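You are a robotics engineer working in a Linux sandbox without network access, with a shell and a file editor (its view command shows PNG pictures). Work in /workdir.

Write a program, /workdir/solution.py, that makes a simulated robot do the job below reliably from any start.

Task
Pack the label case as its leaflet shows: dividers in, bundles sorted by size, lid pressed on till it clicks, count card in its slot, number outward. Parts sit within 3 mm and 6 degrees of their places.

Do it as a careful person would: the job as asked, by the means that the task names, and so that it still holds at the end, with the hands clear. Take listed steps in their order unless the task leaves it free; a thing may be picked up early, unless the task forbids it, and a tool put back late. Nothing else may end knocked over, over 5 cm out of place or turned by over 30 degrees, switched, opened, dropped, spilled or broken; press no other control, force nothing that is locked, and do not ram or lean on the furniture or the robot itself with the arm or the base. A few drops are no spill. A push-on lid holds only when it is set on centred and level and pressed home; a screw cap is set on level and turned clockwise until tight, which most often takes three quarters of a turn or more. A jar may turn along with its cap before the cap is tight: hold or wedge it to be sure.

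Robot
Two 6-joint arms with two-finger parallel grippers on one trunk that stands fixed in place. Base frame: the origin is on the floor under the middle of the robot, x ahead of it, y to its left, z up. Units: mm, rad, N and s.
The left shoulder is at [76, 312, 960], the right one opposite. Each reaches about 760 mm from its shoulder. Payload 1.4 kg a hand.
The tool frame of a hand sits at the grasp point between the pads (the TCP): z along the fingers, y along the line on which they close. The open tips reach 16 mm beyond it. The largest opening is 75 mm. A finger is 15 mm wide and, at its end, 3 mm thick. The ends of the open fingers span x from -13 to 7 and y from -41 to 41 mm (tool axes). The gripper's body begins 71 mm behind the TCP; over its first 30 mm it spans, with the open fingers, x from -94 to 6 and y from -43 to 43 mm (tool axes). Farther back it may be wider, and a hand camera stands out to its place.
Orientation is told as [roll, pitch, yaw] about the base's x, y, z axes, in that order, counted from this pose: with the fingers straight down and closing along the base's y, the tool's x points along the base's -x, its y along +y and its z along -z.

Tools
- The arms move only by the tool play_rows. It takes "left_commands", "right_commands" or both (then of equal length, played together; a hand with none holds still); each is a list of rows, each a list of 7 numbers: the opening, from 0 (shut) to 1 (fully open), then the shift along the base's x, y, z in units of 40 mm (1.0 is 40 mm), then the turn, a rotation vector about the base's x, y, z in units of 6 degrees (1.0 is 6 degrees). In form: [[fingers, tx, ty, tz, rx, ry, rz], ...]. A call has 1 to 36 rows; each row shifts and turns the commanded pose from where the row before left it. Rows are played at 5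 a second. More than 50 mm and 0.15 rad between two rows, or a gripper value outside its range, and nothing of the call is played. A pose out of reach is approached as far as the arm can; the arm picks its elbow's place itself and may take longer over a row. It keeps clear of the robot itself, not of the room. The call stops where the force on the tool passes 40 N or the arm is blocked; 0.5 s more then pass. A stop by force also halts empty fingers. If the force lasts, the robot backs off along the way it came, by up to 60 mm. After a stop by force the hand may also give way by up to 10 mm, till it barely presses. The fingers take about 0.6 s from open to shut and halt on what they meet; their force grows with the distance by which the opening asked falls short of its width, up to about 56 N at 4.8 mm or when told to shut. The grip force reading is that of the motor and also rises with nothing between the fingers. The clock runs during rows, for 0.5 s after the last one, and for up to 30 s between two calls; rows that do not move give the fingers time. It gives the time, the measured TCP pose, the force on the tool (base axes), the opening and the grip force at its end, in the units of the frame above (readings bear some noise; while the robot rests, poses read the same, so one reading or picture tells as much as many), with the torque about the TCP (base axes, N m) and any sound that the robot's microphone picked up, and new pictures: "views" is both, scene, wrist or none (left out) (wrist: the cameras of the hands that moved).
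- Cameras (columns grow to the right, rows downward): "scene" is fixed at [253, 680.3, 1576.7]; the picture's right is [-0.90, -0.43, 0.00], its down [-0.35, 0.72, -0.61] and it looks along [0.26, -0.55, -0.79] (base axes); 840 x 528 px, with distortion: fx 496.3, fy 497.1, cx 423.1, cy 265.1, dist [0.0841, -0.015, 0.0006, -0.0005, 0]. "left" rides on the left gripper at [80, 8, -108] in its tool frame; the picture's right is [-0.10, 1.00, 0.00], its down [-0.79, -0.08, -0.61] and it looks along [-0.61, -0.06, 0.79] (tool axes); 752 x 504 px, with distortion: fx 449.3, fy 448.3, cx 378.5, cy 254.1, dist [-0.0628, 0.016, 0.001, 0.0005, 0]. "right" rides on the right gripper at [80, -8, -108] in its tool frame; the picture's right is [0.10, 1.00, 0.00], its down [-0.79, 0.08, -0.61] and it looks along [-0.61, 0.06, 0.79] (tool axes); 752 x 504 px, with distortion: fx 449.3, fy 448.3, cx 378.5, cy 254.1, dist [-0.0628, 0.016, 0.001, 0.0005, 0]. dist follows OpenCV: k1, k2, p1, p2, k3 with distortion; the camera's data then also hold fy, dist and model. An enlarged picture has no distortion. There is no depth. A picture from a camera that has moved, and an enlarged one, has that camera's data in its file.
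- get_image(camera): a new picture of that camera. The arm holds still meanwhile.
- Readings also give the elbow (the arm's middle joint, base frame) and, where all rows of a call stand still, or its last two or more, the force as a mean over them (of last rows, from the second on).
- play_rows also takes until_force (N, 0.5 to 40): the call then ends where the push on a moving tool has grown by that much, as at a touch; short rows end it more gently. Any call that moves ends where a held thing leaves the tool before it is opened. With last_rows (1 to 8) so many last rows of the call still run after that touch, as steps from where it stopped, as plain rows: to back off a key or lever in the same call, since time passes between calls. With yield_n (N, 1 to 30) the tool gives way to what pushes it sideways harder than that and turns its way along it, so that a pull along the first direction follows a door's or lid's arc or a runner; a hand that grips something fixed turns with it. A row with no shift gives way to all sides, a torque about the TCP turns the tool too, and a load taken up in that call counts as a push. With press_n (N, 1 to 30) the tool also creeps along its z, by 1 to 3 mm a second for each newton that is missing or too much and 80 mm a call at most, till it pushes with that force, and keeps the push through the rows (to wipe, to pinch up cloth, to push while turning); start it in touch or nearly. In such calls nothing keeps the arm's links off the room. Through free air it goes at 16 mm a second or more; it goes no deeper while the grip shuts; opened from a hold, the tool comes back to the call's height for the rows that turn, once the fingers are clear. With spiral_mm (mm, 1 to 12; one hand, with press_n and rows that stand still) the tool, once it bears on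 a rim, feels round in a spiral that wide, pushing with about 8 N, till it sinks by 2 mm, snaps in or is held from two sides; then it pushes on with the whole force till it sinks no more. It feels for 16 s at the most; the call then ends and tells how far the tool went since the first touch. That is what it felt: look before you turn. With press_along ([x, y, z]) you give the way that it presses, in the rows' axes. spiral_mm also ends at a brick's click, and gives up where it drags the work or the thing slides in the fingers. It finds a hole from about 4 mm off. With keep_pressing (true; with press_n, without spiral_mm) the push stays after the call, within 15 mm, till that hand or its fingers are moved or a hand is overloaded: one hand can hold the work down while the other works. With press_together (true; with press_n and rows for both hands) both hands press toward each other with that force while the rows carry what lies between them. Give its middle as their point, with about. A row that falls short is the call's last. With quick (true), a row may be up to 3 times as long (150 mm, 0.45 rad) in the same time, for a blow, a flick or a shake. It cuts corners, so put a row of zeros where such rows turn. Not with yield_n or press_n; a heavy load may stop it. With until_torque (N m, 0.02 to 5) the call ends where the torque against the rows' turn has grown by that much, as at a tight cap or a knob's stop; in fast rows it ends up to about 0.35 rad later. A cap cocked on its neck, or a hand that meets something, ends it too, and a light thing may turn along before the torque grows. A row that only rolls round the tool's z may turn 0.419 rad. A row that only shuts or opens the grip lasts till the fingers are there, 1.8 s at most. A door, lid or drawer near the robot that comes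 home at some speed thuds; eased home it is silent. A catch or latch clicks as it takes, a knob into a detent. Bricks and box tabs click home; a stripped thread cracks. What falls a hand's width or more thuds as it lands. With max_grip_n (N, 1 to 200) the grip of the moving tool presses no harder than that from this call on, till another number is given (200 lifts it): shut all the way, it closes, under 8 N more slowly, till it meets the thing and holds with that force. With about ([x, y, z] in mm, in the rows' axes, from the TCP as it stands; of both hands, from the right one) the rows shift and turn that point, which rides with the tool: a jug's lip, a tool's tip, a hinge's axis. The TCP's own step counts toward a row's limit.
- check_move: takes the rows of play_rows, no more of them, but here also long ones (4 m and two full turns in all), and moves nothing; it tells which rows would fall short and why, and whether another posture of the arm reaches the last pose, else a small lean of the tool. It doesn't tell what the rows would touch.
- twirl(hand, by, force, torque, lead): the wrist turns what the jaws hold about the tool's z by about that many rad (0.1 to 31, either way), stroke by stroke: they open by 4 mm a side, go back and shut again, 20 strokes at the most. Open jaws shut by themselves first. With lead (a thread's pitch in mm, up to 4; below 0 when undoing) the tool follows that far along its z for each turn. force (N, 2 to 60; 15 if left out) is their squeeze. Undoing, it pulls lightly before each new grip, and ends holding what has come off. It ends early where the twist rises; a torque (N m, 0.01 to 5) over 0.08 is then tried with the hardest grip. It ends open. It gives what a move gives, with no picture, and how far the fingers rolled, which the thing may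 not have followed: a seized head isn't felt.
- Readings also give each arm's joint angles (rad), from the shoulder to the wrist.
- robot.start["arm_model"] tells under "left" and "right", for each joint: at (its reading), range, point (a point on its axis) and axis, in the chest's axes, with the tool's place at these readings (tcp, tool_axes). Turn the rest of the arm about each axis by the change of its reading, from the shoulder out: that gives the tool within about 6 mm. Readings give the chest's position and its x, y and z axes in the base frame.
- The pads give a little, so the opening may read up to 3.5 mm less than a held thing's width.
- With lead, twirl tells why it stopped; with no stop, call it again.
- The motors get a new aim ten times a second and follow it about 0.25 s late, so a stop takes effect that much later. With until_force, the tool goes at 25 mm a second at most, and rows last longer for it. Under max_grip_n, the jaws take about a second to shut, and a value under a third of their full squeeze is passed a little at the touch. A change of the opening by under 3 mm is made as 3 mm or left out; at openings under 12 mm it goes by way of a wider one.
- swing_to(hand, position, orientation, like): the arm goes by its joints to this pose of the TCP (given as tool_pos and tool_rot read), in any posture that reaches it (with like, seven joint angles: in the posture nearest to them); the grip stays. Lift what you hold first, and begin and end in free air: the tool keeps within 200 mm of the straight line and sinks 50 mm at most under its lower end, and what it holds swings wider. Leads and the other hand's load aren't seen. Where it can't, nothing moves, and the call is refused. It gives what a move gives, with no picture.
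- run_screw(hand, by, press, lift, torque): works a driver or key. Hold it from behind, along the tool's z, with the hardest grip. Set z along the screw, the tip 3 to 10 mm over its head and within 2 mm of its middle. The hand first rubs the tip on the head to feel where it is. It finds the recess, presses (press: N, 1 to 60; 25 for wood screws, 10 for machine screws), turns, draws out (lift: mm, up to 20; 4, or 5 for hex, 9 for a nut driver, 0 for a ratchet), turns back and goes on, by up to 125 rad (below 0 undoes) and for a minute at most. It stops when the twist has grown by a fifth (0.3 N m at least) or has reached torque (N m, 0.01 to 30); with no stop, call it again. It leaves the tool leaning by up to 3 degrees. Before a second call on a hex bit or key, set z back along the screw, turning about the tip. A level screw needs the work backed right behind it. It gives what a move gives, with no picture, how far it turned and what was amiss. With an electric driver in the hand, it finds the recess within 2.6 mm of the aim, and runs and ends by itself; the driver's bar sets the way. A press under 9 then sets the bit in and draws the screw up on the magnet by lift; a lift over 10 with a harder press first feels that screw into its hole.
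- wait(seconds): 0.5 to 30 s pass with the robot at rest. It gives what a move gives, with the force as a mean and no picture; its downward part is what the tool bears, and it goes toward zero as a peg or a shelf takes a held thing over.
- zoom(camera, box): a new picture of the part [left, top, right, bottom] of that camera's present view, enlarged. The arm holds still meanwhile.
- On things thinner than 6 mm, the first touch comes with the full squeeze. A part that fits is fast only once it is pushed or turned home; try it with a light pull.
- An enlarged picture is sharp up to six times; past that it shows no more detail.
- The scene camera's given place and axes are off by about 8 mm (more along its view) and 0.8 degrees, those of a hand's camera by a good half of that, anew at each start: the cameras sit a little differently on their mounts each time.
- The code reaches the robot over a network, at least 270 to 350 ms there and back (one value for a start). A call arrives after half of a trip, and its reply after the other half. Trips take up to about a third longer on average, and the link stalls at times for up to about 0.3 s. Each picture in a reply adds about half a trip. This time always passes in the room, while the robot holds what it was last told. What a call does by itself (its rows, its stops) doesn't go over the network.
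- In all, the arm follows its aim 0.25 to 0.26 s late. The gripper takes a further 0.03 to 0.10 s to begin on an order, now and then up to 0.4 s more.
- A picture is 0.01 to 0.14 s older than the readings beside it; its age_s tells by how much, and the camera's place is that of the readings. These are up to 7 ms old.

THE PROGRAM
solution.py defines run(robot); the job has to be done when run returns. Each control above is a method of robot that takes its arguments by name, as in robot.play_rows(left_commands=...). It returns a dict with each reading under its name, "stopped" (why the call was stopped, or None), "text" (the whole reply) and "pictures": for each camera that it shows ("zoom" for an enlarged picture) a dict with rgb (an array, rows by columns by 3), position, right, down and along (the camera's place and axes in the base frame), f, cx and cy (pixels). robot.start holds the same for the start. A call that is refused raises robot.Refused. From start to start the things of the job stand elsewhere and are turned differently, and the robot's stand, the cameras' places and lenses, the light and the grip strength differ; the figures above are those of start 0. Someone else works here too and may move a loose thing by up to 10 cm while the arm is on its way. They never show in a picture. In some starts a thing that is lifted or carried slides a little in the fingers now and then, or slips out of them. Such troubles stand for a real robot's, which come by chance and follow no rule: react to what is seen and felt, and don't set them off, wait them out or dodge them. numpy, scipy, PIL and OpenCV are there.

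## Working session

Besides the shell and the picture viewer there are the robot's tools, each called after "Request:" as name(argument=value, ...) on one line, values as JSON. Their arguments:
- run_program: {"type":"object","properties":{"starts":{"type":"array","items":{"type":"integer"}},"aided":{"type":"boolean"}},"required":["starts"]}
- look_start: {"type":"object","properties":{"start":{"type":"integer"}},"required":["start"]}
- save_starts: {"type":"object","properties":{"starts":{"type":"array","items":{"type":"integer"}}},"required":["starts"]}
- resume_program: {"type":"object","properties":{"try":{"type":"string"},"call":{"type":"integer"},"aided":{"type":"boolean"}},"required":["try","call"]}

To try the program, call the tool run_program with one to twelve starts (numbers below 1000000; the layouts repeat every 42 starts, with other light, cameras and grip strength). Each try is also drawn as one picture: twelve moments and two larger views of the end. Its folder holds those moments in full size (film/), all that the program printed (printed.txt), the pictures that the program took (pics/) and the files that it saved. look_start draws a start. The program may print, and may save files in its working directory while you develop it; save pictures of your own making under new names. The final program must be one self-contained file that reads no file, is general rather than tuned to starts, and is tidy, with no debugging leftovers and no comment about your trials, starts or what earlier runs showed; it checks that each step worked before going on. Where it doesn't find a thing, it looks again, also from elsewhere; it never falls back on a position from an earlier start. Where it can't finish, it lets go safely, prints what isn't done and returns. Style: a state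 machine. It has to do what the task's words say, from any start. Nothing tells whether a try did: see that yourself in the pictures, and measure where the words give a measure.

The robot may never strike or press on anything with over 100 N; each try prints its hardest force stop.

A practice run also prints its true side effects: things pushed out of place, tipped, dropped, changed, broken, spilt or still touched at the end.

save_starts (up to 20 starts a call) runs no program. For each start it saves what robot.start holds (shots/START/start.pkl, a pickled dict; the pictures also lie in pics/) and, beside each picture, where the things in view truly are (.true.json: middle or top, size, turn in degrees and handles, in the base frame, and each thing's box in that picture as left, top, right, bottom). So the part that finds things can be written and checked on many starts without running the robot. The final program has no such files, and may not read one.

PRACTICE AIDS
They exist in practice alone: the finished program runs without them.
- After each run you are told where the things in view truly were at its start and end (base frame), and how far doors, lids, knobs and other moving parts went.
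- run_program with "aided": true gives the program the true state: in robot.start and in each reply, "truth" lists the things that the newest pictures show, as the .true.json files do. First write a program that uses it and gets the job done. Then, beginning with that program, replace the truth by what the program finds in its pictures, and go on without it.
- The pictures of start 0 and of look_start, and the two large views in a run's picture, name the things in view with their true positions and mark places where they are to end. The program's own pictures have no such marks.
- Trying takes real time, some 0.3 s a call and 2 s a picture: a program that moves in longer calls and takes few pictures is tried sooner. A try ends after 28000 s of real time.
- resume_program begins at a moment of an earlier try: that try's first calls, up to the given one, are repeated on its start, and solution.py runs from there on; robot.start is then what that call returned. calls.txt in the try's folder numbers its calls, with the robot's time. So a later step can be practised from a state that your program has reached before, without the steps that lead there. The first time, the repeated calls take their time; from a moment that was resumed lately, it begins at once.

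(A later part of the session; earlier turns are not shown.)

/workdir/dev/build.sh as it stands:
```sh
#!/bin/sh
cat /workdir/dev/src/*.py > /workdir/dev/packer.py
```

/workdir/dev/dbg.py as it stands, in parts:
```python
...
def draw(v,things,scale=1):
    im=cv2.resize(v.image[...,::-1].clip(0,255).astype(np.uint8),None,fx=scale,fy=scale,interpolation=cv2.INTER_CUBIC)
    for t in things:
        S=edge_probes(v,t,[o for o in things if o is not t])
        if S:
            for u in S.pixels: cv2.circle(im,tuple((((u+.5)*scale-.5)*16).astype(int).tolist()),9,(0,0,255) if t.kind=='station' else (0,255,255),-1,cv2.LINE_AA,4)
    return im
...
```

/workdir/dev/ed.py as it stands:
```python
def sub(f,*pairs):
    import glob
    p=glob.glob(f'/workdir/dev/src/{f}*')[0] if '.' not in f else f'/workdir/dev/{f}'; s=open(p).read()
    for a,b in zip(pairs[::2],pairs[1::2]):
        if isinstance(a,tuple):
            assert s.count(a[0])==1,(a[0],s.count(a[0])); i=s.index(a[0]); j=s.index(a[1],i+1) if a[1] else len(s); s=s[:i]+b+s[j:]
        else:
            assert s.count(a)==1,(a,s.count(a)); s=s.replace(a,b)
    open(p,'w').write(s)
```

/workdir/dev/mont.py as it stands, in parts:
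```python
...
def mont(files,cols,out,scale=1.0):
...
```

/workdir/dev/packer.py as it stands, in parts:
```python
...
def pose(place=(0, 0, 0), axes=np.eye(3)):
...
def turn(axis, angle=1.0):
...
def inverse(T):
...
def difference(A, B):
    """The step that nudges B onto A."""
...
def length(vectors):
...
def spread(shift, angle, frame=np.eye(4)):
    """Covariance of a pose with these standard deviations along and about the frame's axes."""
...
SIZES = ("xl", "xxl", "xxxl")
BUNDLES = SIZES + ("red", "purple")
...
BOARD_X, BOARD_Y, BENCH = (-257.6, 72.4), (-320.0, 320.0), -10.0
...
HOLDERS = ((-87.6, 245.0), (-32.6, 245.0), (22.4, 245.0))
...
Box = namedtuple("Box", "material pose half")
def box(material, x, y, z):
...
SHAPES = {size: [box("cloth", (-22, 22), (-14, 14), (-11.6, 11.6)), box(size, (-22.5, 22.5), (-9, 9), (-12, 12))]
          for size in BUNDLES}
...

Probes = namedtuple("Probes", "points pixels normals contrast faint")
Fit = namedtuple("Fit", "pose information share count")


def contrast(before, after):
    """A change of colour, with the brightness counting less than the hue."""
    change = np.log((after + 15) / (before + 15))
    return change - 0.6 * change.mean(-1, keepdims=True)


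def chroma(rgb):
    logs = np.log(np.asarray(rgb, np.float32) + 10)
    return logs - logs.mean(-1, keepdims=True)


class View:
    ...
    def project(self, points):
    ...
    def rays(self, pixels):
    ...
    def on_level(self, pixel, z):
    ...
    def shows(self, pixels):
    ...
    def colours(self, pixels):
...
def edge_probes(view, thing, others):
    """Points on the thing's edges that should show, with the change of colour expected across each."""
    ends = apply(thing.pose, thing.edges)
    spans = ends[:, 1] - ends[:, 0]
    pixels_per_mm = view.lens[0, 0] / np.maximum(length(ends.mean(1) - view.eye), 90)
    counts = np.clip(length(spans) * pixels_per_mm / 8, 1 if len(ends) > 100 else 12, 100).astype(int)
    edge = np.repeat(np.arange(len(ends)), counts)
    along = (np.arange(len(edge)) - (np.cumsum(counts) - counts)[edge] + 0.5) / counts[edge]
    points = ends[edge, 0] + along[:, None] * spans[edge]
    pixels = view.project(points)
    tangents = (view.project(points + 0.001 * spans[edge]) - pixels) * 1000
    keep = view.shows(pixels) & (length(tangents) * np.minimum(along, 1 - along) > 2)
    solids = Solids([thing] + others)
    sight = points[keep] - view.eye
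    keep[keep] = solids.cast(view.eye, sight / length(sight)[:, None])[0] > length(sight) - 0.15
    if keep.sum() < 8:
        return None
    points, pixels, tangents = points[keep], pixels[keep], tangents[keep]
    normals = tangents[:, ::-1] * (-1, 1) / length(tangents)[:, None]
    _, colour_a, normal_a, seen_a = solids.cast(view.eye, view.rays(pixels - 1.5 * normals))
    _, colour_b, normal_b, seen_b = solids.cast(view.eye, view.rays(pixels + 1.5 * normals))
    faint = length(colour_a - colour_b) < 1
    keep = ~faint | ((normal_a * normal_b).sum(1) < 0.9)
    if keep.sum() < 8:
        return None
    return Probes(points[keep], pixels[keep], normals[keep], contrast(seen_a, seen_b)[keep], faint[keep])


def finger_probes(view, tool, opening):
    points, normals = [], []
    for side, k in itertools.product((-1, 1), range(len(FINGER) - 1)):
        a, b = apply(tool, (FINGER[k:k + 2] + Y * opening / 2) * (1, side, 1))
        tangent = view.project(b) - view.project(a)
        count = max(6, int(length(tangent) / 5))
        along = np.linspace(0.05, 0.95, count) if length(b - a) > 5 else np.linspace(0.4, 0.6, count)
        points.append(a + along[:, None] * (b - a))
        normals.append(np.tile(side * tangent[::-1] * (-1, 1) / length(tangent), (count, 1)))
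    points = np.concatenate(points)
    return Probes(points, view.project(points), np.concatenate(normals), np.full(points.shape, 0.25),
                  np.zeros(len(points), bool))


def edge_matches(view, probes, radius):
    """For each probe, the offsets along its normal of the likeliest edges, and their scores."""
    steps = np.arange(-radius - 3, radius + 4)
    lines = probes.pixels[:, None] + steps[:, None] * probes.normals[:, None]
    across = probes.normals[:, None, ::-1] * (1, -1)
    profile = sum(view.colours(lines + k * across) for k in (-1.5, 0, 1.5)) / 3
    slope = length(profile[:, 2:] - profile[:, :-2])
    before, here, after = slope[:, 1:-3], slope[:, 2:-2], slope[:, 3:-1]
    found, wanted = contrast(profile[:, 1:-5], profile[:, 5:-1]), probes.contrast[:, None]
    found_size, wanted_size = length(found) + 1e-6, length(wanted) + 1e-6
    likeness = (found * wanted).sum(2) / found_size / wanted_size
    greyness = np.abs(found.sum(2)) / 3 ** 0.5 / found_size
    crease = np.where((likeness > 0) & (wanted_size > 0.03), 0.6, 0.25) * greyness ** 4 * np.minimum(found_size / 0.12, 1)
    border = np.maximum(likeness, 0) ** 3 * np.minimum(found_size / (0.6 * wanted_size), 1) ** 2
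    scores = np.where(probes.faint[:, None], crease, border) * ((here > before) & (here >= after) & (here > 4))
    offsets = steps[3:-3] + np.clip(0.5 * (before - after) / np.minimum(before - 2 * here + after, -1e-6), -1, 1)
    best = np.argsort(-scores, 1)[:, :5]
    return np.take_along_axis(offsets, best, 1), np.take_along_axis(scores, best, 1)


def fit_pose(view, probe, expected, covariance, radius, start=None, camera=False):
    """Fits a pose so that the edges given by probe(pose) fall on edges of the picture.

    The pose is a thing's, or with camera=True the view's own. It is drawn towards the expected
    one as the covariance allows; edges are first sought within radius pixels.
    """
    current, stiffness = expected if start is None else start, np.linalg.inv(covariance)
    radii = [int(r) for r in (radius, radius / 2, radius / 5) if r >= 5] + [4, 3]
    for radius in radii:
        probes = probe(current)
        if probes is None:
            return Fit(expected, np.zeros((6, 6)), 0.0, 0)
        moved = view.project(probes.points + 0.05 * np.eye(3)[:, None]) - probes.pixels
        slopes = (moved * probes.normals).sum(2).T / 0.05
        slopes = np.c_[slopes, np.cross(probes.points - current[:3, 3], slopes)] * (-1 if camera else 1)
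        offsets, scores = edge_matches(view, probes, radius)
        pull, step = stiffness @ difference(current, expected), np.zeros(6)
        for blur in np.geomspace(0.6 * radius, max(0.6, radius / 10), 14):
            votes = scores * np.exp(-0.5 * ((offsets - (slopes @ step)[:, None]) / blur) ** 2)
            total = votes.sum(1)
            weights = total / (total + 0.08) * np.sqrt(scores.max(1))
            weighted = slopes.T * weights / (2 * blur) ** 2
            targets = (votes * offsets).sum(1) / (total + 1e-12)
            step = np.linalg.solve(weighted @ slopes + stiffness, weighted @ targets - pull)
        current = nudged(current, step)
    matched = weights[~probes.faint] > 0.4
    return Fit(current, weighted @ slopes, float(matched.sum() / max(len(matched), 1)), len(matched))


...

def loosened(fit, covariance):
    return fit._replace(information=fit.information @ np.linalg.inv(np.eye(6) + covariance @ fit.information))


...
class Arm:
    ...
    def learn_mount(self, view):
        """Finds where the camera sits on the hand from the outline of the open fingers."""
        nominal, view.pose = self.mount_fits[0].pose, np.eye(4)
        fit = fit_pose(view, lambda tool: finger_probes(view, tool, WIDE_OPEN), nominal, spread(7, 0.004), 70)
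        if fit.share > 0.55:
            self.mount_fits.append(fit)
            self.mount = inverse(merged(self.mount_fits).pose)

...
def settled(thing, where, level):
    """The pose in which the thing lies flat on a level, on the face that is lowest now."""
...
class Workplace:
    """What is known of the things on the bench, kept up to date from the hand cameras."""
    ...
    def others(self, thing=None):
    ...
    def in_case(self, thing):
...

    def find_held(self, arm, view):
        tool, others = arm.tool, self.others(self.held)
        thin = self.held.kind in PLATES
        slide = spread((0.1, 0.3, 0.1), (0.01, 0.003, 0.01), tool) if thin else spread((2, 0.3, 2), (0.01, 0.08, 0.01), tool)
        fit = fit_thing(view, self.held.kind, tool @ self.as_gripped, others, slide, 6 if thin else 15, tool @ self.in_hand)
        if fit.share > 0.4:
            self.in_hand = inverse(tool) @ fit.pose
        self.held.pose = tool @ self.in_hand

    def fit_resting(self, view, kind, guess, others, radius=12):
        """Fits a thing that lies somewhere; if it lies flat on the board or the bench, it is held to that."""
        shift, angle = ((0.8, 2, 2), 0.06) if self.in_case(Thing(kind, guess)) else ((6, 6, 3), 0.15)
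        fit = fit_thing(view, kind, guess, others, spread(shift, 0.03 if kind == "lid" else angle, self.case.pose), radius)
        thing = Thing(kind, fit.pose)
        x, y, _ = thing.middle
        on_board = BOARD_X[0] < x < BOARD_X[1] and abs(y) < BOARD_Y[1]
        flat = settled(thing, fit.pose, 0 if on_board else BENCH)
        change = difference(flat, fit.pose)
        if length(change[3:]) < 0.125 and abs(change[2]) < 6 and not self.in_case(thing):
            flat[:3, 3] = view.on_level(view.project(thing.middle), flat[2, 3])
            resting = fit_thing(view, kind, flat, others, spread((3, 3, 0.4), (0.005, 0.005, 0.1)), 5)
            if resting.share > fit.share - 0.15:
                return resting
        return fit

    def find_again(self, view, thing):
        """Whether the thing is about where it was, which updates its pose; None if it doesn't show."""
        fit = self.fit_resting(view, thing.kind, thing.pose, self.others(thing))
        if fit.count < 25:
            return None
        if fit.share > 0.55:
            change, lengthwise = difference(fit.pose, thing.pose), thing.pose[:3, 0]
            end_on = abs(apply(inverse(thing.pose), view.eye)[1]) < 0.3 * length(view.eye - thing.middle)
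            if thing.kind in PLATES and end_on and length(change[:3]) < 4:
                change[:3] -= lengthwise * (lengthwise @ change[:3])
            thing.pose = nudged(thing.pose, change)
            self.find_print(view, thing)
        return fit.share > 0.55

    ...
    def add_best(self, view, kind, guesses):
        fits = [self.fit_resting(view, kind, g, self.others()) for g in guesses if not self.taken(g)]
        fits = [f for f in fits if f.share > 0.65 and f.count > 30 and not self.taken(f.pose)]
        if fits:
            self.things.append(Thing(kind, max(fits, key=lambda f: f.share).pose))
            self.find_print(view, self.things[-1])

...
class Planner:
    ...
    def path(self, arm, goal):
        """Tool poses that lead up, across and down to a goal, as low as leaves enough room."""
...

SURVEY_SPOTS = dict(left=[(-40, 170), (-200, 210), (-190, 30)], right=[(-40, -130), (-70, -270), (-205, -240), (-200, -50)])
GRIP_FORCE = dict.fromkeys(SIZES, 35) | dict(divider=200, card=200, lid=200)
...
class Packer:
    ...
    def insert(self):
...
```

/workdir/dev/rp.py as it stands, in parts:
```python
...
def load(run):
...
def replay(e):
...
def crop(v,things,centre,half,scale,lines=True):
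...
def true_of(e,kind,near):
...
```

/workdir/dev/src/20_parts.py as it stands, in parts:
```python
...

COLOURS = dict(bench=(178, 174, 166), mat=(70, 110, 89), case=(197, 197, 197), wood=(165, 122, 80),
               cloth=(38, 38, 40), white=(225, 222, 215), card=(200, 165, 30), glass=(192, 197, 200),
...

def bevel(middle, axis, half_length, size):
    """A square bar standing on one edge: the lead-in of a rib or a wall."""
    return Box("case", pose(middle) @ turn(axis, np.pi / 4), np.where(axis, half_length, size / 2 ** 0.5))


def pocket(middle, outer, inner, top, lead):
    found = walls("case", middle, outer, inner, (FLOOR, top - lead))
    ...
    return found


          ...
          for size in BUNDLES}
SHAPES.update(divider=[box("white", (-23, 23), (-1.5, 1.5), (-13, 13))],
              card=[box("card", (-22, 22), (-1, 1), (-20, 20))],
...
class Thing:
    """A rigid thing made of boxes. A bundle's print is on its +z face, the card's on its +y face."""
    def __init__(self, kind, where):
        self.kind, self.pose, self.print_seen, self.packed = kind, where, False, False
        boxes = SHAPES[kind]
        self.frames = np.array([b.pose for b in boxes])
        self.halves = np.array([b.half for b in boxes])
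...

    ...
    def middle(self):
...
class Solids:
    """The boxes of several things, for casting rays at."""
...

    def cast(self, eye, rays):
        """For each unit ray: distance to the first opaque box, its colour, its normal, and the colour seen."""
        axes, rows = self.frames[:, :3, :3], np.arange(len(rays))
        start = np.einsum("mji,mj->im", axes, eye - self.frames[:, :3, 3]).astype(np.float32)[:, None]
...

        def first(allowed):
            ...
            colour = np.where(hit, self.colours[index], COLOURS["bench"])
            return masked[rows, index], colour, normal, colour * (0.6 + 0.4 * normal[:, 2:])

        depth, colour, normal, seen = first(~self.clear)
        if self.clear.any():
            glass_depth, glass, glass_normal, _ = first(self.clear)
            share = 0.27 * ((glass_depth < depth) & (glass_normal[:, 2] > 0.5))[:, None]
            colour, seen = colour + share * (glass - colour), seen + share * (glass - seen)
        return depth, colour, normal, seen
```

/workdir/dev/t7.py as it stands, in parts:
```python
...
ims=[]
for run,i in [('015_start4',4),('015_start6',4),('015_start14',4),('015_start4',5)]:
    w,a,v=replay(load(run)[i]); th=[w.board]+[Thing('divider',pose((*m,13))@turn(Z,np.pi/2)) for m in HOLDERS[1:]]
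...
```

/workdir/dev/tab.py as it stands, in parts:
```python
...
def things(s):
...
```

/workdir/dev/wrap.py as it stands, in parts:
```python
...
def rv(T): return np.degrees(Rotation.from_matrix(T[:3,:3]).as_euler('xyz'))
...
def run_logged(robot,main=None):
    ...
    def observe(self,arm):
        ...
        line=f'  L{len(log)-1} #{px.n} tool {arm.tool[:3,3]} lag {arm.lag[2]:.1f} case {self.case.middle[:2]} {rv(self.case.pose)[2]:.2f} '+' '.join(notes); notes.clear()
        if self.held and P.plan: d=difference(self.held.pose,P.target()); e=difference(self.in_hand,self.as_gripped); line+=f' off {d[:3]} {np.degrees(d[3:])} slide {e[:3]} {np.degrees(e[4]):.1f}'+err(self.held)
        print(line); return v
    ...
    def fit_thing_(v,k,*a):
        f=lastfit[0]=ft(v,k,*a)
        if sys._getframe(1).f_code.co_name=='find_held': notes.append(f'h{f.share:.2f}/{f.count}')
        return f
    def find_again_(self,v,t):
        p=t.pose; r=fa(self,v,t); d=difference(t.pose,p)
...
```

View /workdir/pics/m1.png

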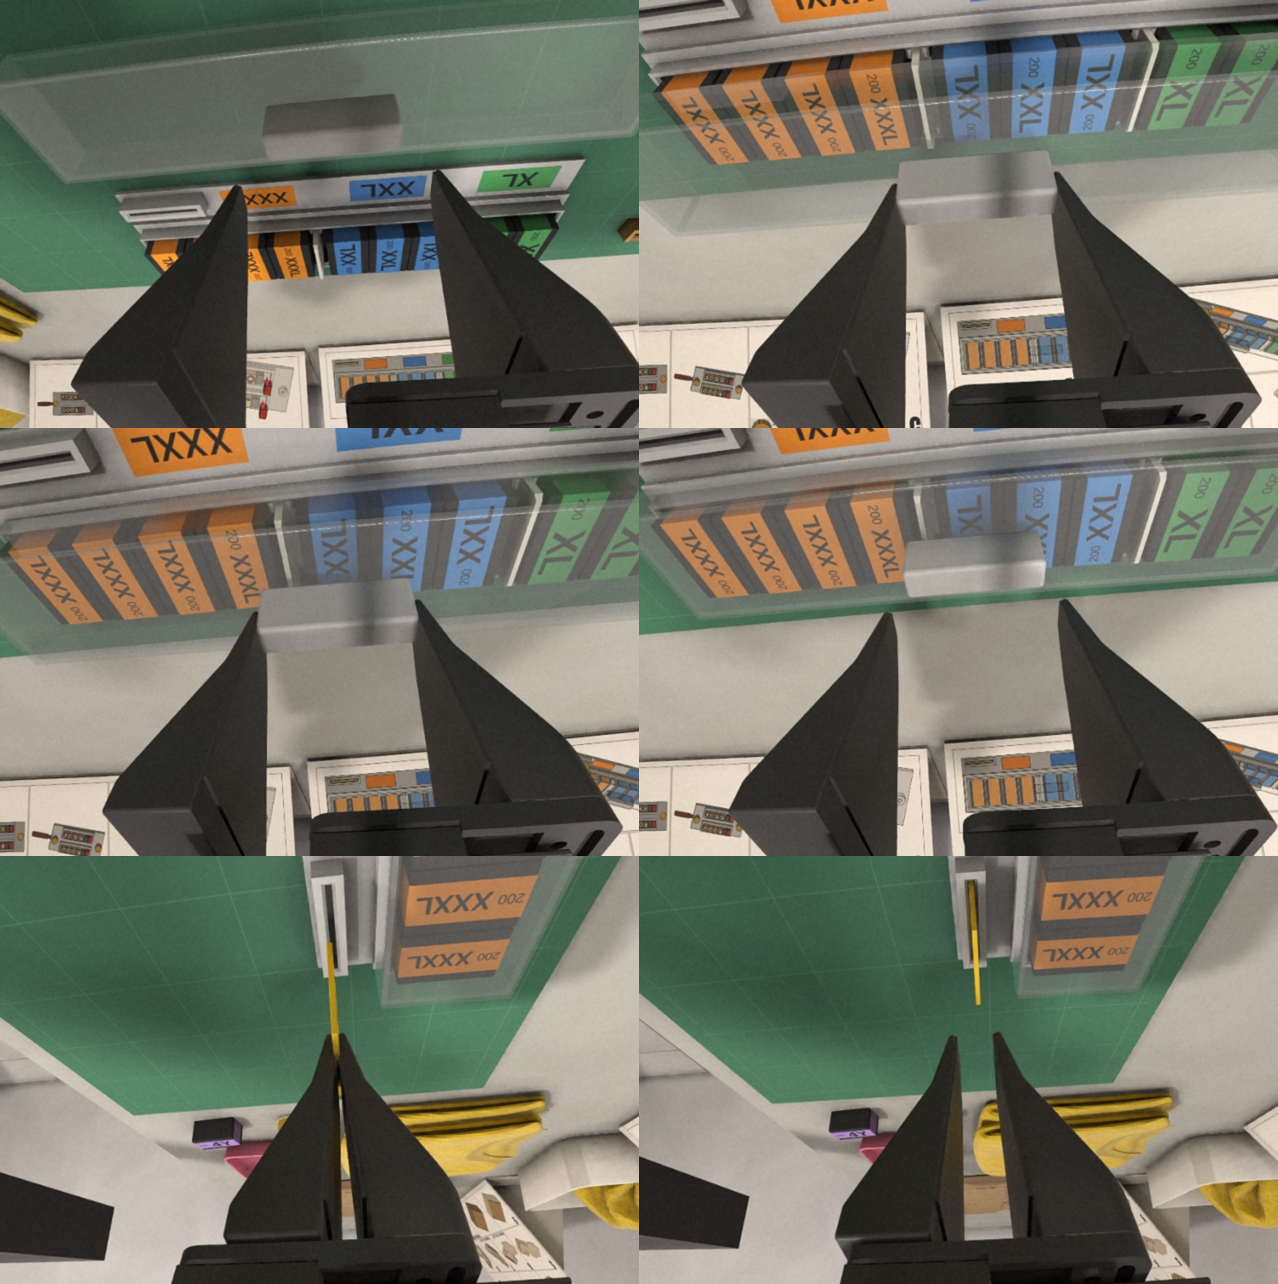

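```bash
cd /workdir && cat > dev/t8.py <<'E'
from rp import *
from collections import defaultdict
S=defaultdict(list); names=list(COLOURS); C=np.array([COLOURS[n] for n in names],float)
for run,idx in [('015_start1',range(0,170,4)),('015_start4',range(0,8)),('015_start6',range(0,20)),('015_start14',range(0,16)),('013_start3',range(0,50,2))]:
    L=load(run)
    for i in idx:
        try: w,a,v=replay(L[i])
        except Exception as e: continue
        px=np.mgrid[8:744:5,8:496:5].reshape(2,-1).T.astype(float); px=px[v.shows(px)]; so=Solids([t for t in w.others() if t.kind!='lid']); lid=[t for t in w.others() if t.kind=='lid']
        R=[so.cast(v.eye,v.rays(px+d)) for d in([0,0],[2.5,0],[-2.5,0],[0,2.5],[0,-2.5])]
        ok=np.all([(length(r[1]-R[0][1])<1)&(length(r[2]-R[0][2])<.01) for r in R],0)
        g=Solids(lid) if lid else None
        if g: g.clear[:]=False; gd,gc,gn,_=g.cast(v.eye,v.rays(px)); through=np.where(gd<R[0][0],np.where(length(gc-COLOURS['case'])<1,3,np.where(gn[:,2]>.5,1,2)),0)
        else: through=np.zeros(len(px),int)
        m=length(R[0][1][:,None]-C).argmin(1); col=v.colours(px); ref=ok&(m==names.index('mat'))&(through==0)
        if ref.sum()<100: continue
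        col=col*COLOURS['mat']/np.median(col[ref],0); n=R[0][2]; cls=np.where(n[:,2]>.9,0,np.where(n[:,2]>.3,1,2))
        P=v.eye+v.rays(px)*np.minimum(R[0][0],(v.eye[2]+10)/np.maximum(-v.rays(px)[:,2],.01))[:,None]; ok&=(abs(P[:,1])<335)&(abs(P[:,0]+92)<180)
        m=np.where(through==3,names.index('case'),m); cls=np.where(through==3,np.where(gn[:,2]>.9,0,2),cls) if g else cls
        for key in set(zip(m[ok],cls[ok],through[ok])):
            s=ok&(m==key[0])&(cls==key[1])&(through==key[2]); c=col[s]; S[key].append(c[np.random.permutation(len(c))[:20]])
for k in sorted(S):
    c=np.concatenate(S[k]); l=np.log(c+15)
    if len(c)>40: print(names[k[0]],'top slope side'.split()[k[1]],['','under top','behind wall','handle'][k[2]],len(c),np.median(c,0).round(),'model',C[k[0]],'bright',np.percentile(l.mean(1)-np.log(C[k[0]]+15).mean(),[5,25,50,75,95]),'hue sd %.3f'%(np.median(length((l-l.mean(1)[:,None])-np.median(l-l.mean(1)[:,None],0)))))
E
python3 dev/t8.py
```

```text
bench top  1575 [159. 155. 149.] model [178. 174. 166.] bright [-0.58 -0.27 -0.1  -0.02  0.14] hue sd 0.011
mat top  2140 [ 70. 110.  89.] model [ 70. 110.  89.] bright [-0.28 -0.06  0.    0.08  0.22] hue sd 0.012
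mat top under top 820 [102. 121. 110.] model [ 70. 110.  89.] bright [-0.01  0.12  0.2   0.28  0.36] hue sd 0.021
mat top behind wall 649 [ 70. 102.  86.] model [ 70. 110.  89.] bright [-0.19 -0.08 -0.03  0.04  0.17] hue sd 0.027
case top  2060 [172. 170. 170.] model [197. 197. 197.] bright [-0.62 -0.25 -0.13 -0.03  0.09] hue sd 0.011
case top under top 45 [150. 154. 156.] model [197. 197. 197.] bright [-0.97 -0.37 -0.23 -0.08 -0.04] hue sd 0.006
case top behind wall 60 [149. 147. 145.] model [197. 197. 197.] bright [-1.22 -0.91 -0.27 -0.19 -0.02] hue sd 0.017
case top handle 588 [180. 180. 181.] model [197. 197. 197.] bright [-0.51 -0.23 -0.08  0.05  0.11] hue sd 0.011
case slope  536 [164. 163. 162.] model [197. 197. 197.] bright [-0.74 -0.28 -0.18 -0.07  0.08] hue sd 0.008
case side  2050 [106. 107. 106.] model [197. 197. 197.] bright [-0.99 -0.7  -0.56 -0.44 -0.26] hue sd 0.016
case side behind wall 55 [179. 173. 171.] model [197. 197. 197.] bright [-0.9  -0.77 -0.11 -0.09 -0.08] hue sd 0.040
case side handle 581 [ 95. 102.  96.] model [197. 197. 197.] bright [-0.9  -0.74 -0.63 -0.47 -0.35] hue sd 0.021
wood top  743 [161. 121.  83.] model [165. 122.  80.] bright [-0.49 -0.15 -0.    0.07  0.2 ] hue sd 0.032
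wood side  1320 [57. 46. 26.] model [165. 122.  80.] bright [-1.21 -1.03 -0.86 -0.72 -0.31] hue sd 0.038
cloth top  1070 [54. 54. 54.] model [38. 38. 40.] bright [-0.2   0.13  0.25  0.38  0.57] hue sd 0.018
cloth top under top 60 [98. 97. 96.] model [38. 38. 40.] bright [0.36 0.57 0.73 0.76 0.82] hue sd 0.013
cloth slope  48 [32. 32. 33.] model [38. 38. 40.] bright [-0.24 -0.22 -0.12 -0.04  0.27] hue sd 0.014
cloth side  1082 [27. 27. 27.] model [38. 38. 40.] bright [-0.62 -0.42 -0.25 -0.03  0.18] hue sd 0.029
white top  570 [214. 206. 199.] model [225. 222. 215.] bright [-0.93 -0.41 -0.06  0.07  0.3 ] hue sd 0.013
white side  1042 [107. 106.  98.] model [225. 222. 215.] bright [-1.45 -1.06 -0.69 -0.36 -0.15] hue sd 0.025
card side  424 [97. 80. 14.] model [200. 165.  30.] bright [-1.04 -0.71 -0.58 -0.39 -0.21] hue sd 0.132
xl top  1555 [ 88. 152.  97.] model [ 93. 160. 101.] bright [-0.62 -0.21 -0.04  0.06  0.14] hue sd 0.027
xl side  405 [48. 89. 53.] model [ 93. 160. 101.] bright [-0.86 -0.67 -0.54 -0.38 -0.3 ] hue sd 0.028
xxl top  1850 [ 77. 117. 169.] model [ 86. 135. 197.] bright [-0.81 -0.32 -0.12  0.03  0.2 ] hue sd 0.048
xxl top under top 60 [113. 130. 156.] model [ 86. 135. 197.] bright [-0.64 -0.34 -0.    0.07  0.12] hue sd 0.056
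xxl side  597 [ 52.  84. 125.] model [ 86. 135. 197.] bright [-0.98 -0.63 -0.41 -0.3  -0.1 ] hue sd 0.034
xxxl top  1700 [198. 123.  50.] model [208. 139.  59.] bright [-0.84 -0.33 -0.09  0.01  0.18] hue sd 0.080
xxxl top under top 60 [184. 134.  95.] model [208. 139.  59.] bright [-0.63 -0.4   0.09  0.21  0.26] hue sd 0.146
xxxl side  461 [114.  69.  26.] model [208. 139.  59.] bright [-1.   -0.78 -0.58 -0.3  -0.09] hue sd 0.089
xxxl side under top 60 [107.  97.  89.] model [208. 139.  59.] bright [-0.51 -0.4  -0.2  -0.11 -0.02] hue sd 0.151
red top  272 [170.  72.  64.] model [190.  60.  55.] bright [-0.32 -0.12  0.05  0.2   0.28] hue sd 0.046
red side  73 [69. 30. 26.] model [190.  60.  55.] bright [-0.81 -0.75 -0.66 -0.52 -0.42] hue sd 0.047
```

```bash
cd /workdir && cat > dev/b1.py <<'E'
# benchmark of shares and errors on logged looks
from rp import *
from collections import defaultdict
S=defaultdict(list); rng=np.random.default_rng(0); fc=packer.fit_camera; ft=packer.fit_thing; last={}
def fit_camera_(v,l,*a): f=last[(l[0] if isinstance(l,list) else l).kind+'c']=fc(v,l,*a); return f
def fit_thing_(v,k,*a): f=last['t']=ft(v,k,*a); return f
packer.fit_camera=fit_camera_; packer.fit_thing=fit_thing_; fcase=packer.find_case; packer.find_case=lambda v,m: fcase(v,m) if m=='station' else None
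for run,idx in [('015_start1',list(range(0,139,3))+list(range(139,170))),('015_start4',range(0,8)),('015_start6',range(0,22)),('015_start14',range(0,17))]:
    L=load(run)
    for i in idx:
        last.clear(); w,a,v=replay(L[i]); lidon=any(t.kind=='lid' and t.middle[0]>-40 for t in w.things)
        for k in('boardc','casec'):
            if last[k].count>50: S[k+'L'*(lidon and k=='casec')].append([last[k].share,*(w.case.middle*(k=='casec'))])
        if w.held:
            tr=true_of(L[i],w.held.kind,w.held.middle)
            if tr is not None: S['held '+w.held.kind].append([last['t'].share,*(w.held.middle-tr)])
        for t in w.things:
            if t is w.held or length(t.middle-v.eye)>350 or not v.shows(v.project(t.middle)) or (lidon and t.kind not in('lid','card')): continue
            if t.kind in BUNDLES and rng.random()<.6: continue
            tr=true_of(L[i],t.kind,t.middle)
            if tr is None or length(tr-t.middle)>8: continue
            k=('bundle' if t.kind in BUNDLES else t.kind)+' in'*int(w.in_case(t)); g=t.pose.copy(); g[:3,3]=tr
            f=w.fit_resting(v,t.kind,g,w.others(t))
            if f.count>=20: S[k].append([f.share,*(f.pose[:3,3]-tr)])
            if not w.in_case(t):
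                an=rng.random()*6.28; g=pose([40*np.cos(an),40*np.sin(an),0])@g; f=w.fit_resting(v,t.kind,g,w.others())
                if f.count>=20: S[k+' absent'].append([f.share,0,0,0])
for k in sorted(S):
    d=np.array(S[k]); print(f'{k:15s}',len(d),np.percentile(d[:,0],[0,10,50,90,100]),'err',np.median(d[:,1:],0),d[:,1:].std(0))
E
time python3 dev/b1.py
```

```text
boardc          93 [0.46 0.75 0.98 1.   1.  ] err [0. 0. 0.] [0. 0. 0.]
bundle          36 [0.64 0.75 0.91 0.99 1.  ] err [ 0.01  0.09 -0.08] [0.55 0.92 0.28]
bundle absent   36 [0.   0.   0.   0.11 0.31] err [0. 0. 0.] [0. 0. 0.]
bundle in       45 [0.64 0.74 0.95 0.98 1.  ] err [ 1.34  0.18 -0.34] [0.58 0.97 0.48]
card            12 [0.66 0.78 0.9  0.97 0.97] err [ 0.15 -0.   -0.  ] [0.36 0.08 0.01]
card absent     12 [0.   0.   0.   0.   0.12] err [0. 0. 0.] [0. 0. 0.]
card in         1 [0.82 0.82 0.82 0.82 0.82] err [ 0.48  0.02 -0.01] [0. 0. 0.]
casec           92 [0.49 0.62 0.81 0.97 1.  ] err [1.16 0.97 0.  ] [0.94 1.44 0.  ]
casecL          30 [0.14 0.22 0.33 0.65 0.8 ] err [0.78 0.12 0.  ] [0.25 0.57 0.  ]
divider         3 [0.78 0.79 0.81 0.83 0.84] err [-0.09 -0.43 -0.09] [0.05 1.12 0.9 ]
divider absent  2 [0.   0.01 0.04 0.08 0.09] err [0. 0. 0.] [0. 0. 0.]
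divider in      52 [0.48 0.59 0.74 0.8  0.86] err [ 0.06 -0.29 -0.43] [0.15 1.03 0.39]
held card       6 [0.33 0.44 0.75 0.85 0.91] err [0.39 1.3  0.39] [0.48 0.46 0.2 ]
held divider    18 [0.09 0.11 0.23 0.27 0.37] err [ 2.08  0.01 -2.15] [0.51 0.27 0.97]
held lid        21 [0.27 0.31 0.4  0.47 0.61] err [ 1.51 -0.72 -0.74] [0.77 0.73 1.26]
held xl         6 [0.75 0.8  0.88 0.93 0.95] err [ 2.1   0.01 -1.1 ] [0.51 0.23 0.26]
held xxl        10 [0.65 0.77 0.85 0.91 0.93] err [ 2.49 -0.09 -1.57] [0.87 0.74 0.44]
held xxxl       13 [0.8  0.81 0.92 0.96 0.98] err [ 2.37  0.91 -1.18] [0.4  1.02 0.28]
lid             16 [0.54 0.57 0.76 0.84 0.88] err [ 0.42 -0.02  0.42] [0.44 0.44 0.36]
lid absent      14 [0.   0.   0.14 0.72 0.91] err [0. 0. 0.] [0. 0. 0.]
lid in          1 [0.66 0.66 0.66 0.66 0.66] err [ 2.42 -0.99 -1.44] [0. 0. 0.]
real	0m20.190s
user	0m19.979s
sys	0m0.200s
```

```bash
cd /workdir/dev && python3 - <<'E'
from ed import sub
sub('20',
('COLOURS = dict(','SIZES ='),
'''COLOURS = dict(bench=(165, 161, 154), mat=(70, 110, 89), case=(182, 181, 181), wood=(158, 116, 74),
               cloth=(54, 54, 54), white=(220, 215, 206), card=(195, 160, 28), glass=(192, 195, 196),
               xl=(88, 152, 97), xxl=(82, 127, 186), xxxl=(205, 130, 53), red=(180, 64, 58),
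               purple=(145, 110, 190))
''',
'colour * (0.6 + 0.4 * normal[:, 2:])','colour * (0.53 + 0.47 * np.maximum(normal[:, 2:], 0))',
'0.27 * ((glass_depth < depth) & (glass_normal[:, 2] > 0.5))[:, None]','0.28 * (glass_depth < depth)[:, None]',
'glass_depth, glass, glass_normal, _ = first','glass_depth, glass, _, lit = first',
'seen + share * (glass - seen)','seen + share * (lit - seen)')
sub('30',
'"points pixels normals contrast faint"','"points pixels normals contrast shaded"',
('def contrast','def chroma'),
'''def contrast(before, after):
    return np.log((after + 15) / (before + 15))


def hue_and_brightness(change):
    return change - change.mean(-1, keepdims=True), change.mean(-1)


''',
('    _, colour_a, normal_a','def finger_probes'),
'''    (_, facing_a, seen_a), (_, facing_b, seen_b) = (solids.cast(view.eye, view.rays(pixels + k * normals)) for k in (-1.5, 1.5))
    change, shaded = contrast(seen_a, seen_b), np.minimum(facing_a[:, 2], facing_b[:, 2]) < 0.6
    keep = length(change) > 0.06
    if keep.sum() < 8:
        return None
    return Probes(points[keep], pixels[keep], normals[keep], change[keep], shaded[keep])


''',
'''np.full(points.shape, 0.25),
                  np.zeros(len(points), bool))''','''np.full(points.shape, 0.8),
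                  np.ones(len(points), bool))''',
('    found, wanted = contrast','    offsets = steps'),
'''    hue, brightness = hue_and_brightness(contrast(profile[:, 1:-5], profile[:, 5:-1]))
    due_hue, due_brightness = hue_and_brightness(0.85 * probes.contrast[:, None])
    shaded = probes.shaded[:, None]
    misfit = (length(hue - due_hue) / (PH[0] + 0.4 * length(due_hue) + PH[1] * shaded)) ** 2
    misfit += ((brightness - due_brightness) / (PH[2] + 0.35 * np.abs(due_brightness) + 0.5 * length(due_hue) + PH[3] * shaded)) ** 2
    strength = np.minimum(np.hypot(2.5 * length(hue), brightness) / np.minimum(np.hypot(2.5 * length(due_hue), due_brightness), PH[4]), 1)
    scores = np.exp(-0.5 * misfit) * strength ** 2 * ((here > before) & (here >= after) & (here > 3))
''',
'''    matched = weights[~probes.faint] > 0.4
''','''    hue, brightness = hue_and_brightness(probes.contrast)
    matched = weights[np.hypot(2.5 * length(hue), brightness) > 0.15] > 0.35
''',
'Fit = namedtuple','PH = eval(__import__("os").environ.get("PH", "0.03, 0.03, 0.1, 0.15, 0.15"))\nFit = namedtuple')
sub('20',
('    def cast(','        axes, rows'),'''    def cast(self, eye, rays):
        """For each unit ray: the distance to the first opaque box, its normal there, and the colour seen."""
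''',
'return masked[rows, index], colour, normal, colour *','return masked[rows, index], normal, colour *',
('        depth, colour, normal, seen = first',None),
'''        depth, normal, seen = first(~self.clear)
        if self.clear.any():
            glass_depth, _, glass = first(self.clear)
            seen += 0.28 * (glass_depth < depth)[:, None] * (glass - seen)
        return depth, normal, seen


''')
E
cd .. && sh dev/build.sh && python3 dev/b1.py
```

```text
boardc          93 [0.54 0.74 0.93 1.   1.  ] err [0. 0. 0.] [0. 0. 0.]
bundle          37 [0.81 0.85 0.92 0.99 1.  ] err [-0.01  0.01 -0.08] [0.42 0.59 0.39]
bundle absent   37 [0.   0.   0.02 0.12 0.17] err [0. 0. 0.] [0. 0. 0.]
bundle in       45 [0.63 0.78 0.92 0.98 0.99] err [ 1.38  0.2  -0.32] [0.61 0.95 0.49]
card            12 [0.4  0.47 0.65 0.73 0.73] err [-0.13 -0.05 -0.01] [2.05 1.32 0.94]
card absent     12 [0.   0.   0.07 0.14 0.16] err [0. 0. 0.] [0. 0. 0.]
card in         1 [0.92 0.92 0.92 0.92 0.92] err [0.43 0.3  0.01] [0. 0. 0.]
casec           93 [0.66 0.8  0.9  0.97 0.99] err [1.19 0.59 0.  ] [1.   1.33 0.  ]
casecL          30 [0.38 0.64 0.71 0.75 0.77] err [ 0.85 -0.36  0.  ] [0.49 0.98 0.  ]
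divider         3 [0.68 0.68 0.69 0.72 0.72] err [ 0.04  1.56 -0.06] [0.09 1.24 0.02]
divider absent  2 [0.03 0.03 0.03 0.04 0.04] err [0. 0. 0.] [0. 0. 0.]
divider in      53 [0.53 0.59 0.67 0.81 0.91] err [ 0.04 -0.42 -0.29] [0.18 0.87 0.35]
held card       6 [0.78 0.83 0.88 0.94 0.95] err [0.43 1.31 0.53] [0.54 0.46 0.24]
held divider    18 [0.32 0.49 0.65 0.7  0.82] err [ 2.14  0.04 -2.24] [0.54 0.29 0.94]
held lid        21 [0.38 0.41 0.55 0.7  0.74] err [-0.8  -0.36  1.88] [1.83 0.53 1.68]
held xl         6 [0.68 0.71 0.9  0.96 0.98] err [ 2.21  0.05 -1.17] [0.63 0.24 0.25]
held xxl        10 [0.89 0.89 0.96 0.99 0.99] err [ 2.58 -0.26 -1.67] [0.86 0.69 0.58]
held xxxl       13 [0.82 0.84 0.91 0.95 0.96] err [ 2.55  0.93 -1.33] [0.38 1.04 0.31]
lid             16 [0.53 0.58 0.68 0.8  0.83] err [ 0.59 -0.21  0.33] [0.55 0.83 0.42]
lid absent      14 [0.05 0.08 0.17 0.42 0.82] err [0. 0. 0.] [0. 0. 0.]
lid in          1 [0.76 0.76 0.76 0.76 0.76] err [-0.3  -0.1   0.82] [0. 0. 0.]
```

```bash
cd /workdir && python3 - <<'E'
import sys; sys.path.insert(0,'dev')
from ed import sub
sub('dbg.py',
"            for u in S.pixels: cv2.circle(im,tuple((((u+.5)*scale-.5)*16).astype(int).tolist()),9,(0,0,255) if t.kind=='station' else (0,255,255),-1,cv2.LINE_AA,4)",
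"""            o,sc=edge_matches(v,S,3); good=(sc*np.exp(-.5*(o/.8)**2)).max(1)
            for u,g in zip(S.pixels,good): cv2.circle(im,tuple((((u+.5)*scale-.5)*16).astype(int).tolist()),9,(0,0,255) if g<.15 else (255,255,0),-1,cv2.LINE_AA,4)""")
E
cat > dev/t7.py <<'E'
from rp import *
ims=[]
for run,i in [('015_start4',4),('015_start6',4),('015_start14',5),('015_start4',5),('015_start6',5),('015_start1',5)]:
    w,a,v=replay(load(run)[i]); w.things=[]
    for k,m in zip(('card','divider','divider'),HOLDERS):
        f=w.fit_resting(v,k,pose((*m,SHAPES[k][0].half[2]))@turn(Z,np.pi/2),w.others()); print(k,f.pose[:3,3],rv(f.pose).round(),'%.2f'%f.share,f.count,end='; '); w.things.append(Thing(k,f.pose))
    print(); ims.append(crop(v,w.others(),v.project(np.array([-60,245,13])),(70,75),3,True))
os.remove('/workdir/pics/m1.png'); mont(ims,3,'/workdir/pics/m1.png')
E
python3 dev/t7.py
```

```text
card [-90.25 242.75  19.98] [-0.  0. 88.] 0.49 41; divider [-32.57 245.33  12.95] [ 0. -0. 90.] 0.68 44; divider [ 22.47 245.09  12.99] [ 0. -0. 91.] 0.79 34; 
card [-87.64 244.79  18.07] [-8. -2. 89.] 0.69 51; divider [-32.53 244.97  13.03] [ 0. -0. 90.] 0.91 45; divider [ 22.78 244.97  13.  ] [-0. -0. 90.] 0.97 38; 
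card [-87.31 245.03  20.  ] [ 0. -0. 90.] 0.73 49; divider [-32.39 244.84  13.03] [-0. -0. 90.] 0.84 44; divider [ 22.79 244.98  13.02] [-0. -0. 90.] 0.77 44; 
card [-88.38 244.96  16.52] [-7. -1. 88.] 0.61 46; divider [-32.27 244.99  13.02] [-0. -0. 90.] 0.59 44; divider [ 23.01 245.17  13.02] [-0. -0. 90.] 0.48 44; 
card [-87.63 245.05  16.6 ] [-10.  -1.  89.] 0.68 47; divider [-32.35 245.1   13.01] [-0. -0. 90.] 0.83 36; divider [ 22.84 244.98  12.99] [-0. -0. 90.] 0.91 43; 
card [-87.19 245.01  20.  ] [-0.  0. 90.] 0.70 40; divider [-32.27 244.89  13.02] [ 0. -0. 90.] 0.64 36; divider [ 22.81 244.95  13.01] [-0. -0. 90.] 0.61 36; 
```

View /workdir/pics/m1.png

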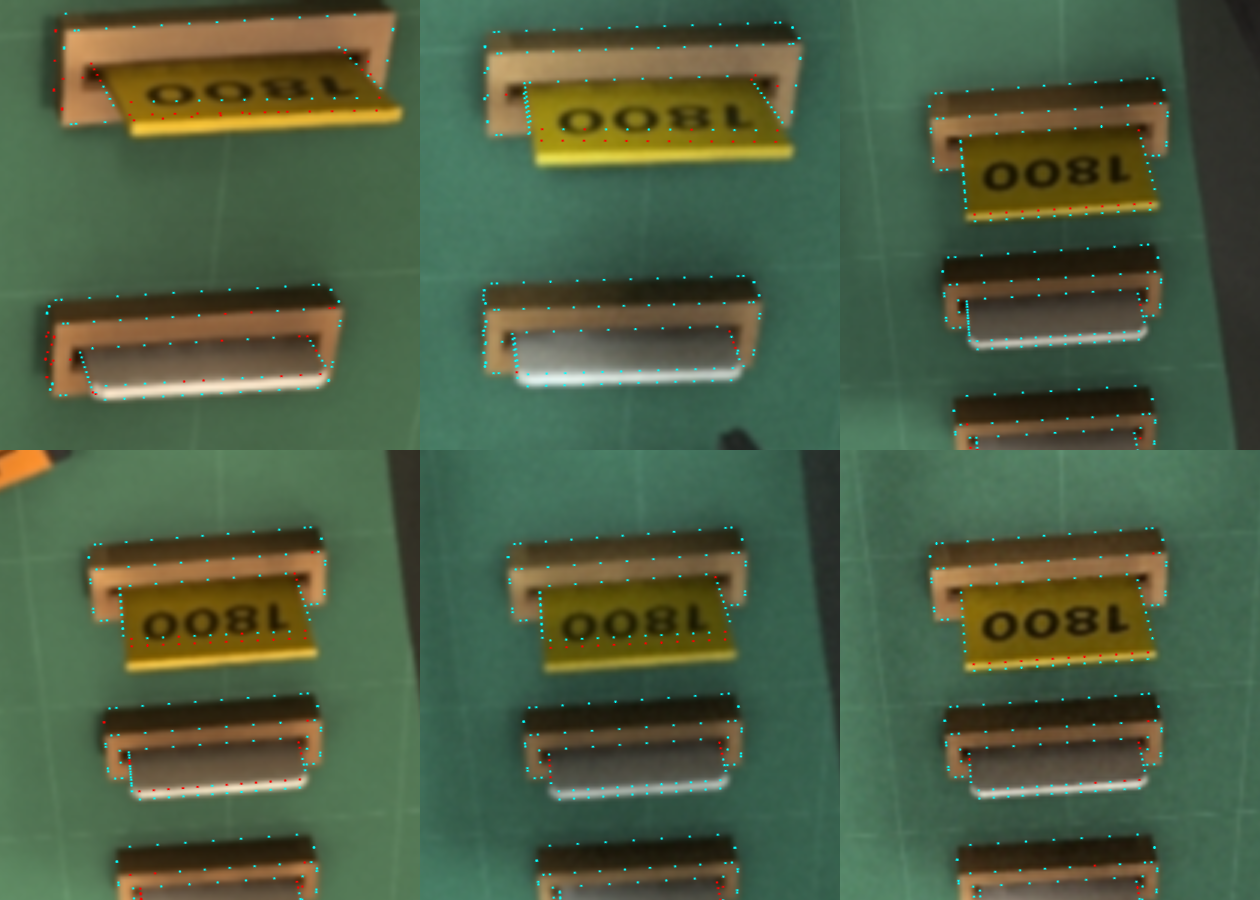

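```bash
cd /workdir/dev && python3 - <<'E'
from ed import sub
sub('20',
('def bevel','def pocket'),'''def bevel(middle, axis, half_length, size, material="case"):
    """A square bar standing on one edge: the lead-in of a rib or a wall, or a cut corner."""
    return Box(material, pose(middle) @ turn(axis, np.pi / 4), np.where(axis, half_length, size / 2 ** 0.5))


''',
'''divider=[box("white", (-23, 23), (-1.5, 1.5), (-13, 13))],''',
'''divider=[box("white", (-23, 23), (-1.5, 1.5), (-11.2, 11.2)), box("white", (-21.2, 21.2), (-1.5, 1.5), (-13, 13)),
                       *(bevel((x, 0, z), Y, 1.5, 1.8, "white") for x in (-21.2, 21.2) for z in (-11.2, 11.2))],''')
sub('30',
('def fit_thing','def loosened'),'''def fit_thing(view, kind, expected, others, covariance, radius):
    """Fits a thing close to where it is expected, and from farther off if that matches clearly better."""
    near, far = (fit_pose(view, lambda where: edge_probes(view, Thing(kind, where), others), expected, covariance, r)
                 for r in (4, radius))
    return far if far.share > near.share + 0.03 else near


''',
'''    boxes = SHAPES[kind]
    crop''','''    boxes = SHAPES[kind][:2 if kind in BUNDLES else 1]
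    crop''')
sub('50',
('    def find_held','    def fit_resting'),
'''    def find_held(self, arm, view):
        tool, others = arm.tool, self.others(self.held)
        firm, slid = (fit_thing(view, self.held.kind, tool @ self.as_gripped, others, spread(shift, angle, tool), radius)
                      for shift, angle, radius in ((0.3, (0.007, 0.003, 0.007), 6), ((3, 0.3, 3), (0.01, 0.1, 0.01), 25)))
        if slid.share > max(firm.share + (0.05 if self.held.kind in SIZES else 0.2), 0.5):
            self.as_gripped, firm = inverse(tool) @ slid.pose, slid
        self.in_hand, self.held.pose = inverse(tool) @ firm.pose, firm.pose

''',
('    def fit_resting','    def find_again'),
'''    def fit_resting(self, view, kind, guess, others, radius=12):
        """Fits a thing that lies somewhere; if it lies flat on the board or the bench, it is held to that."""
        thing = Thing(kind, guess)
        if self.in_case(thing):
            return fit_thing(view, kind, guess, others, spread((0.8, 2, 2), 0.06, self.case.pose), radius)
        best = fit_thing(view, kind, guess, others, spread((6, 6, 3), 0.03 if kind == "lid" else 0.15), radius)
        least = best.share - 0.15
        for where in (guess, best.pose):
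            x, y, _ = where[:3, 3]
            flat = settled(thing, where, 0 if BOARD_X[0] < x < BOARD_X[1] and abs(y) < BOARD_Y[1] else BENCH)
            change = difference(flat, where)
            if length(change[3:]) < 0.125 and abs(change[2]) < 6:
                flat[:3, 3] = view.on_level(view.project(where[:3, 3]), flat[2, 3])
                fit = fit_thing(view, kind, flat, others, spread((3, 3, 0.1), (0.005, 0.005, 0.1)), 8)
                if fit.share > least:
                    best, least = fit, fit.share
        return best

''',
'f.share > 0.65 and f.count > 30','f.share > 0.55 and f.count > 25',
'''        if fit.share > 0.55:
            change''','''        if fit.share > 0.45:
            change''','return fit.share > 0.55','return fit.share > 0.45')
sub('70','left=[(-40, 170), (-200, 210)','left=[(-15, 190), (-200, 210)')
sub('wrap.py',"if sys._getframe(1).f_code.co_name=='find_held'","if sys._getframe(2).f_code.co_name=='find_held'",
"def fit_thing_(v,k,*a):\n        f=lastfit[0]=ft(v,k,*a)","fr=Workplace.fit_resting\n    def fr_(*a): f=lastfit[0]=fr(*a); return f\n    Workplace.fit_resting=fr_\n    def fit_thing_(v,k,*a):\n        f=ft(v,k,*a)",
"e=difference(self.in_hand,self.as_gripped)","e=difference(self.in_hand,inverse(P.plan.grip))")
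E
cd .. && sh dev/build.sh && time python3 dev/b1.py
```

```text
boardc          93 [0.54 0.74 0.93 1.   1.  ] err [0. 0. 0.] [0. 0. 0.]
bundle          37 [0.81 0.85 0.93 0.99 1.  ] err [-0.03  0.05 -0.  ] [0.4  0.56 0.38]
bundle absent   37 [0.   0.   0.03 0.1  0.17] err [0. 0. 0.] [0. 0. 0.]
bundle in       45 [0.65 0.78 0.93 0.98 1.  ] err [ 1.38  0.2  -0.34] [0.62 0.94 0.5 ]
card            12 [0.61 0.63 0.67 0.73 0.73] err [ 0.17 -0.03 -0.  ] [0.49 0.4  0.  ]
card absent     12 [0.   0.   0.06 0.12 0.18] err [0. 0. 0.] [0. 0. 0.]
card in         1 [0.92 0.92 0.92 0.92 0.92] err [0.43 0.3  0.01] [0. 0. 0.]
casec           93 [0.66 0.8  0.9  0.97 0.99] err [1.19 0.59 0.  ] [1.   1.33 0.  ]
casecL          30 [0.38 0.64 0.71 0.75 0.77] err [ 0.85 -0.36  0.  ] [0.49 0.98 0.  ]
divider         3 [0.7  0.71 0.74 0.75 0.75] err [0.   0.19 0.02] [0.15 0.51 0.49]
divider absent  3 [0.   0.01 0.05 0.39 0.47] err [0. 0. 0.] [0. 0. 0.]
divider in      57 [0.49 0.64 0.76 0.9  1.  ] err [ 0.21 -0.24  0.92] [0.26 1.02 0.46]
held card       6 [0.87 0.88 0.94 0.99 1.  ] err [0.43 1.29 0.55] [0.54 0.47 0.28]
held divider    18 [0.67 0.74 0.81 0.92 1.  ] err [ 2.19  0.03 -1.68] [0.92 0.25 0.99]
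held lid        21 [0.41 0.47 0.54 0.63 0.73] err [-0.35 -0.49  2.22] [0.82 0.64 0.94]
held xl         6 [0.68 0.71 0.9  0.95 0.98] err [ 2.26  0.06 -1.13] [0.7  0.24 0.16]
held xxl        10 [0.89 0.89 0.97 0.99 0.99] err [ 2.26 -0.24 -1.08] [0.92 0.71 0.75]
held xxxl       13 [0.83 0.84 0.9  0.95 0.96] err [ 2.3   0.91 -1.13] [0.51 1.02 0.4 ]
lid             16 [0.52 0.61 0.71 0.8  0.87] err [ 0.54 -0.13  0.32] [0.57 1.15 0.43]
lid absent      14 [0.07 0.08 0.17 0.52 0.77] err [0. 0. 0.] [0. 0. 0.]
lid in          1 [0.75 0.75 0.75 0.75 0.75] err [-0.36 -0.06  0.88] [0. 0. 0.]
real	0m27.868s
user	0m27.712s
sys	0m0.160s
```

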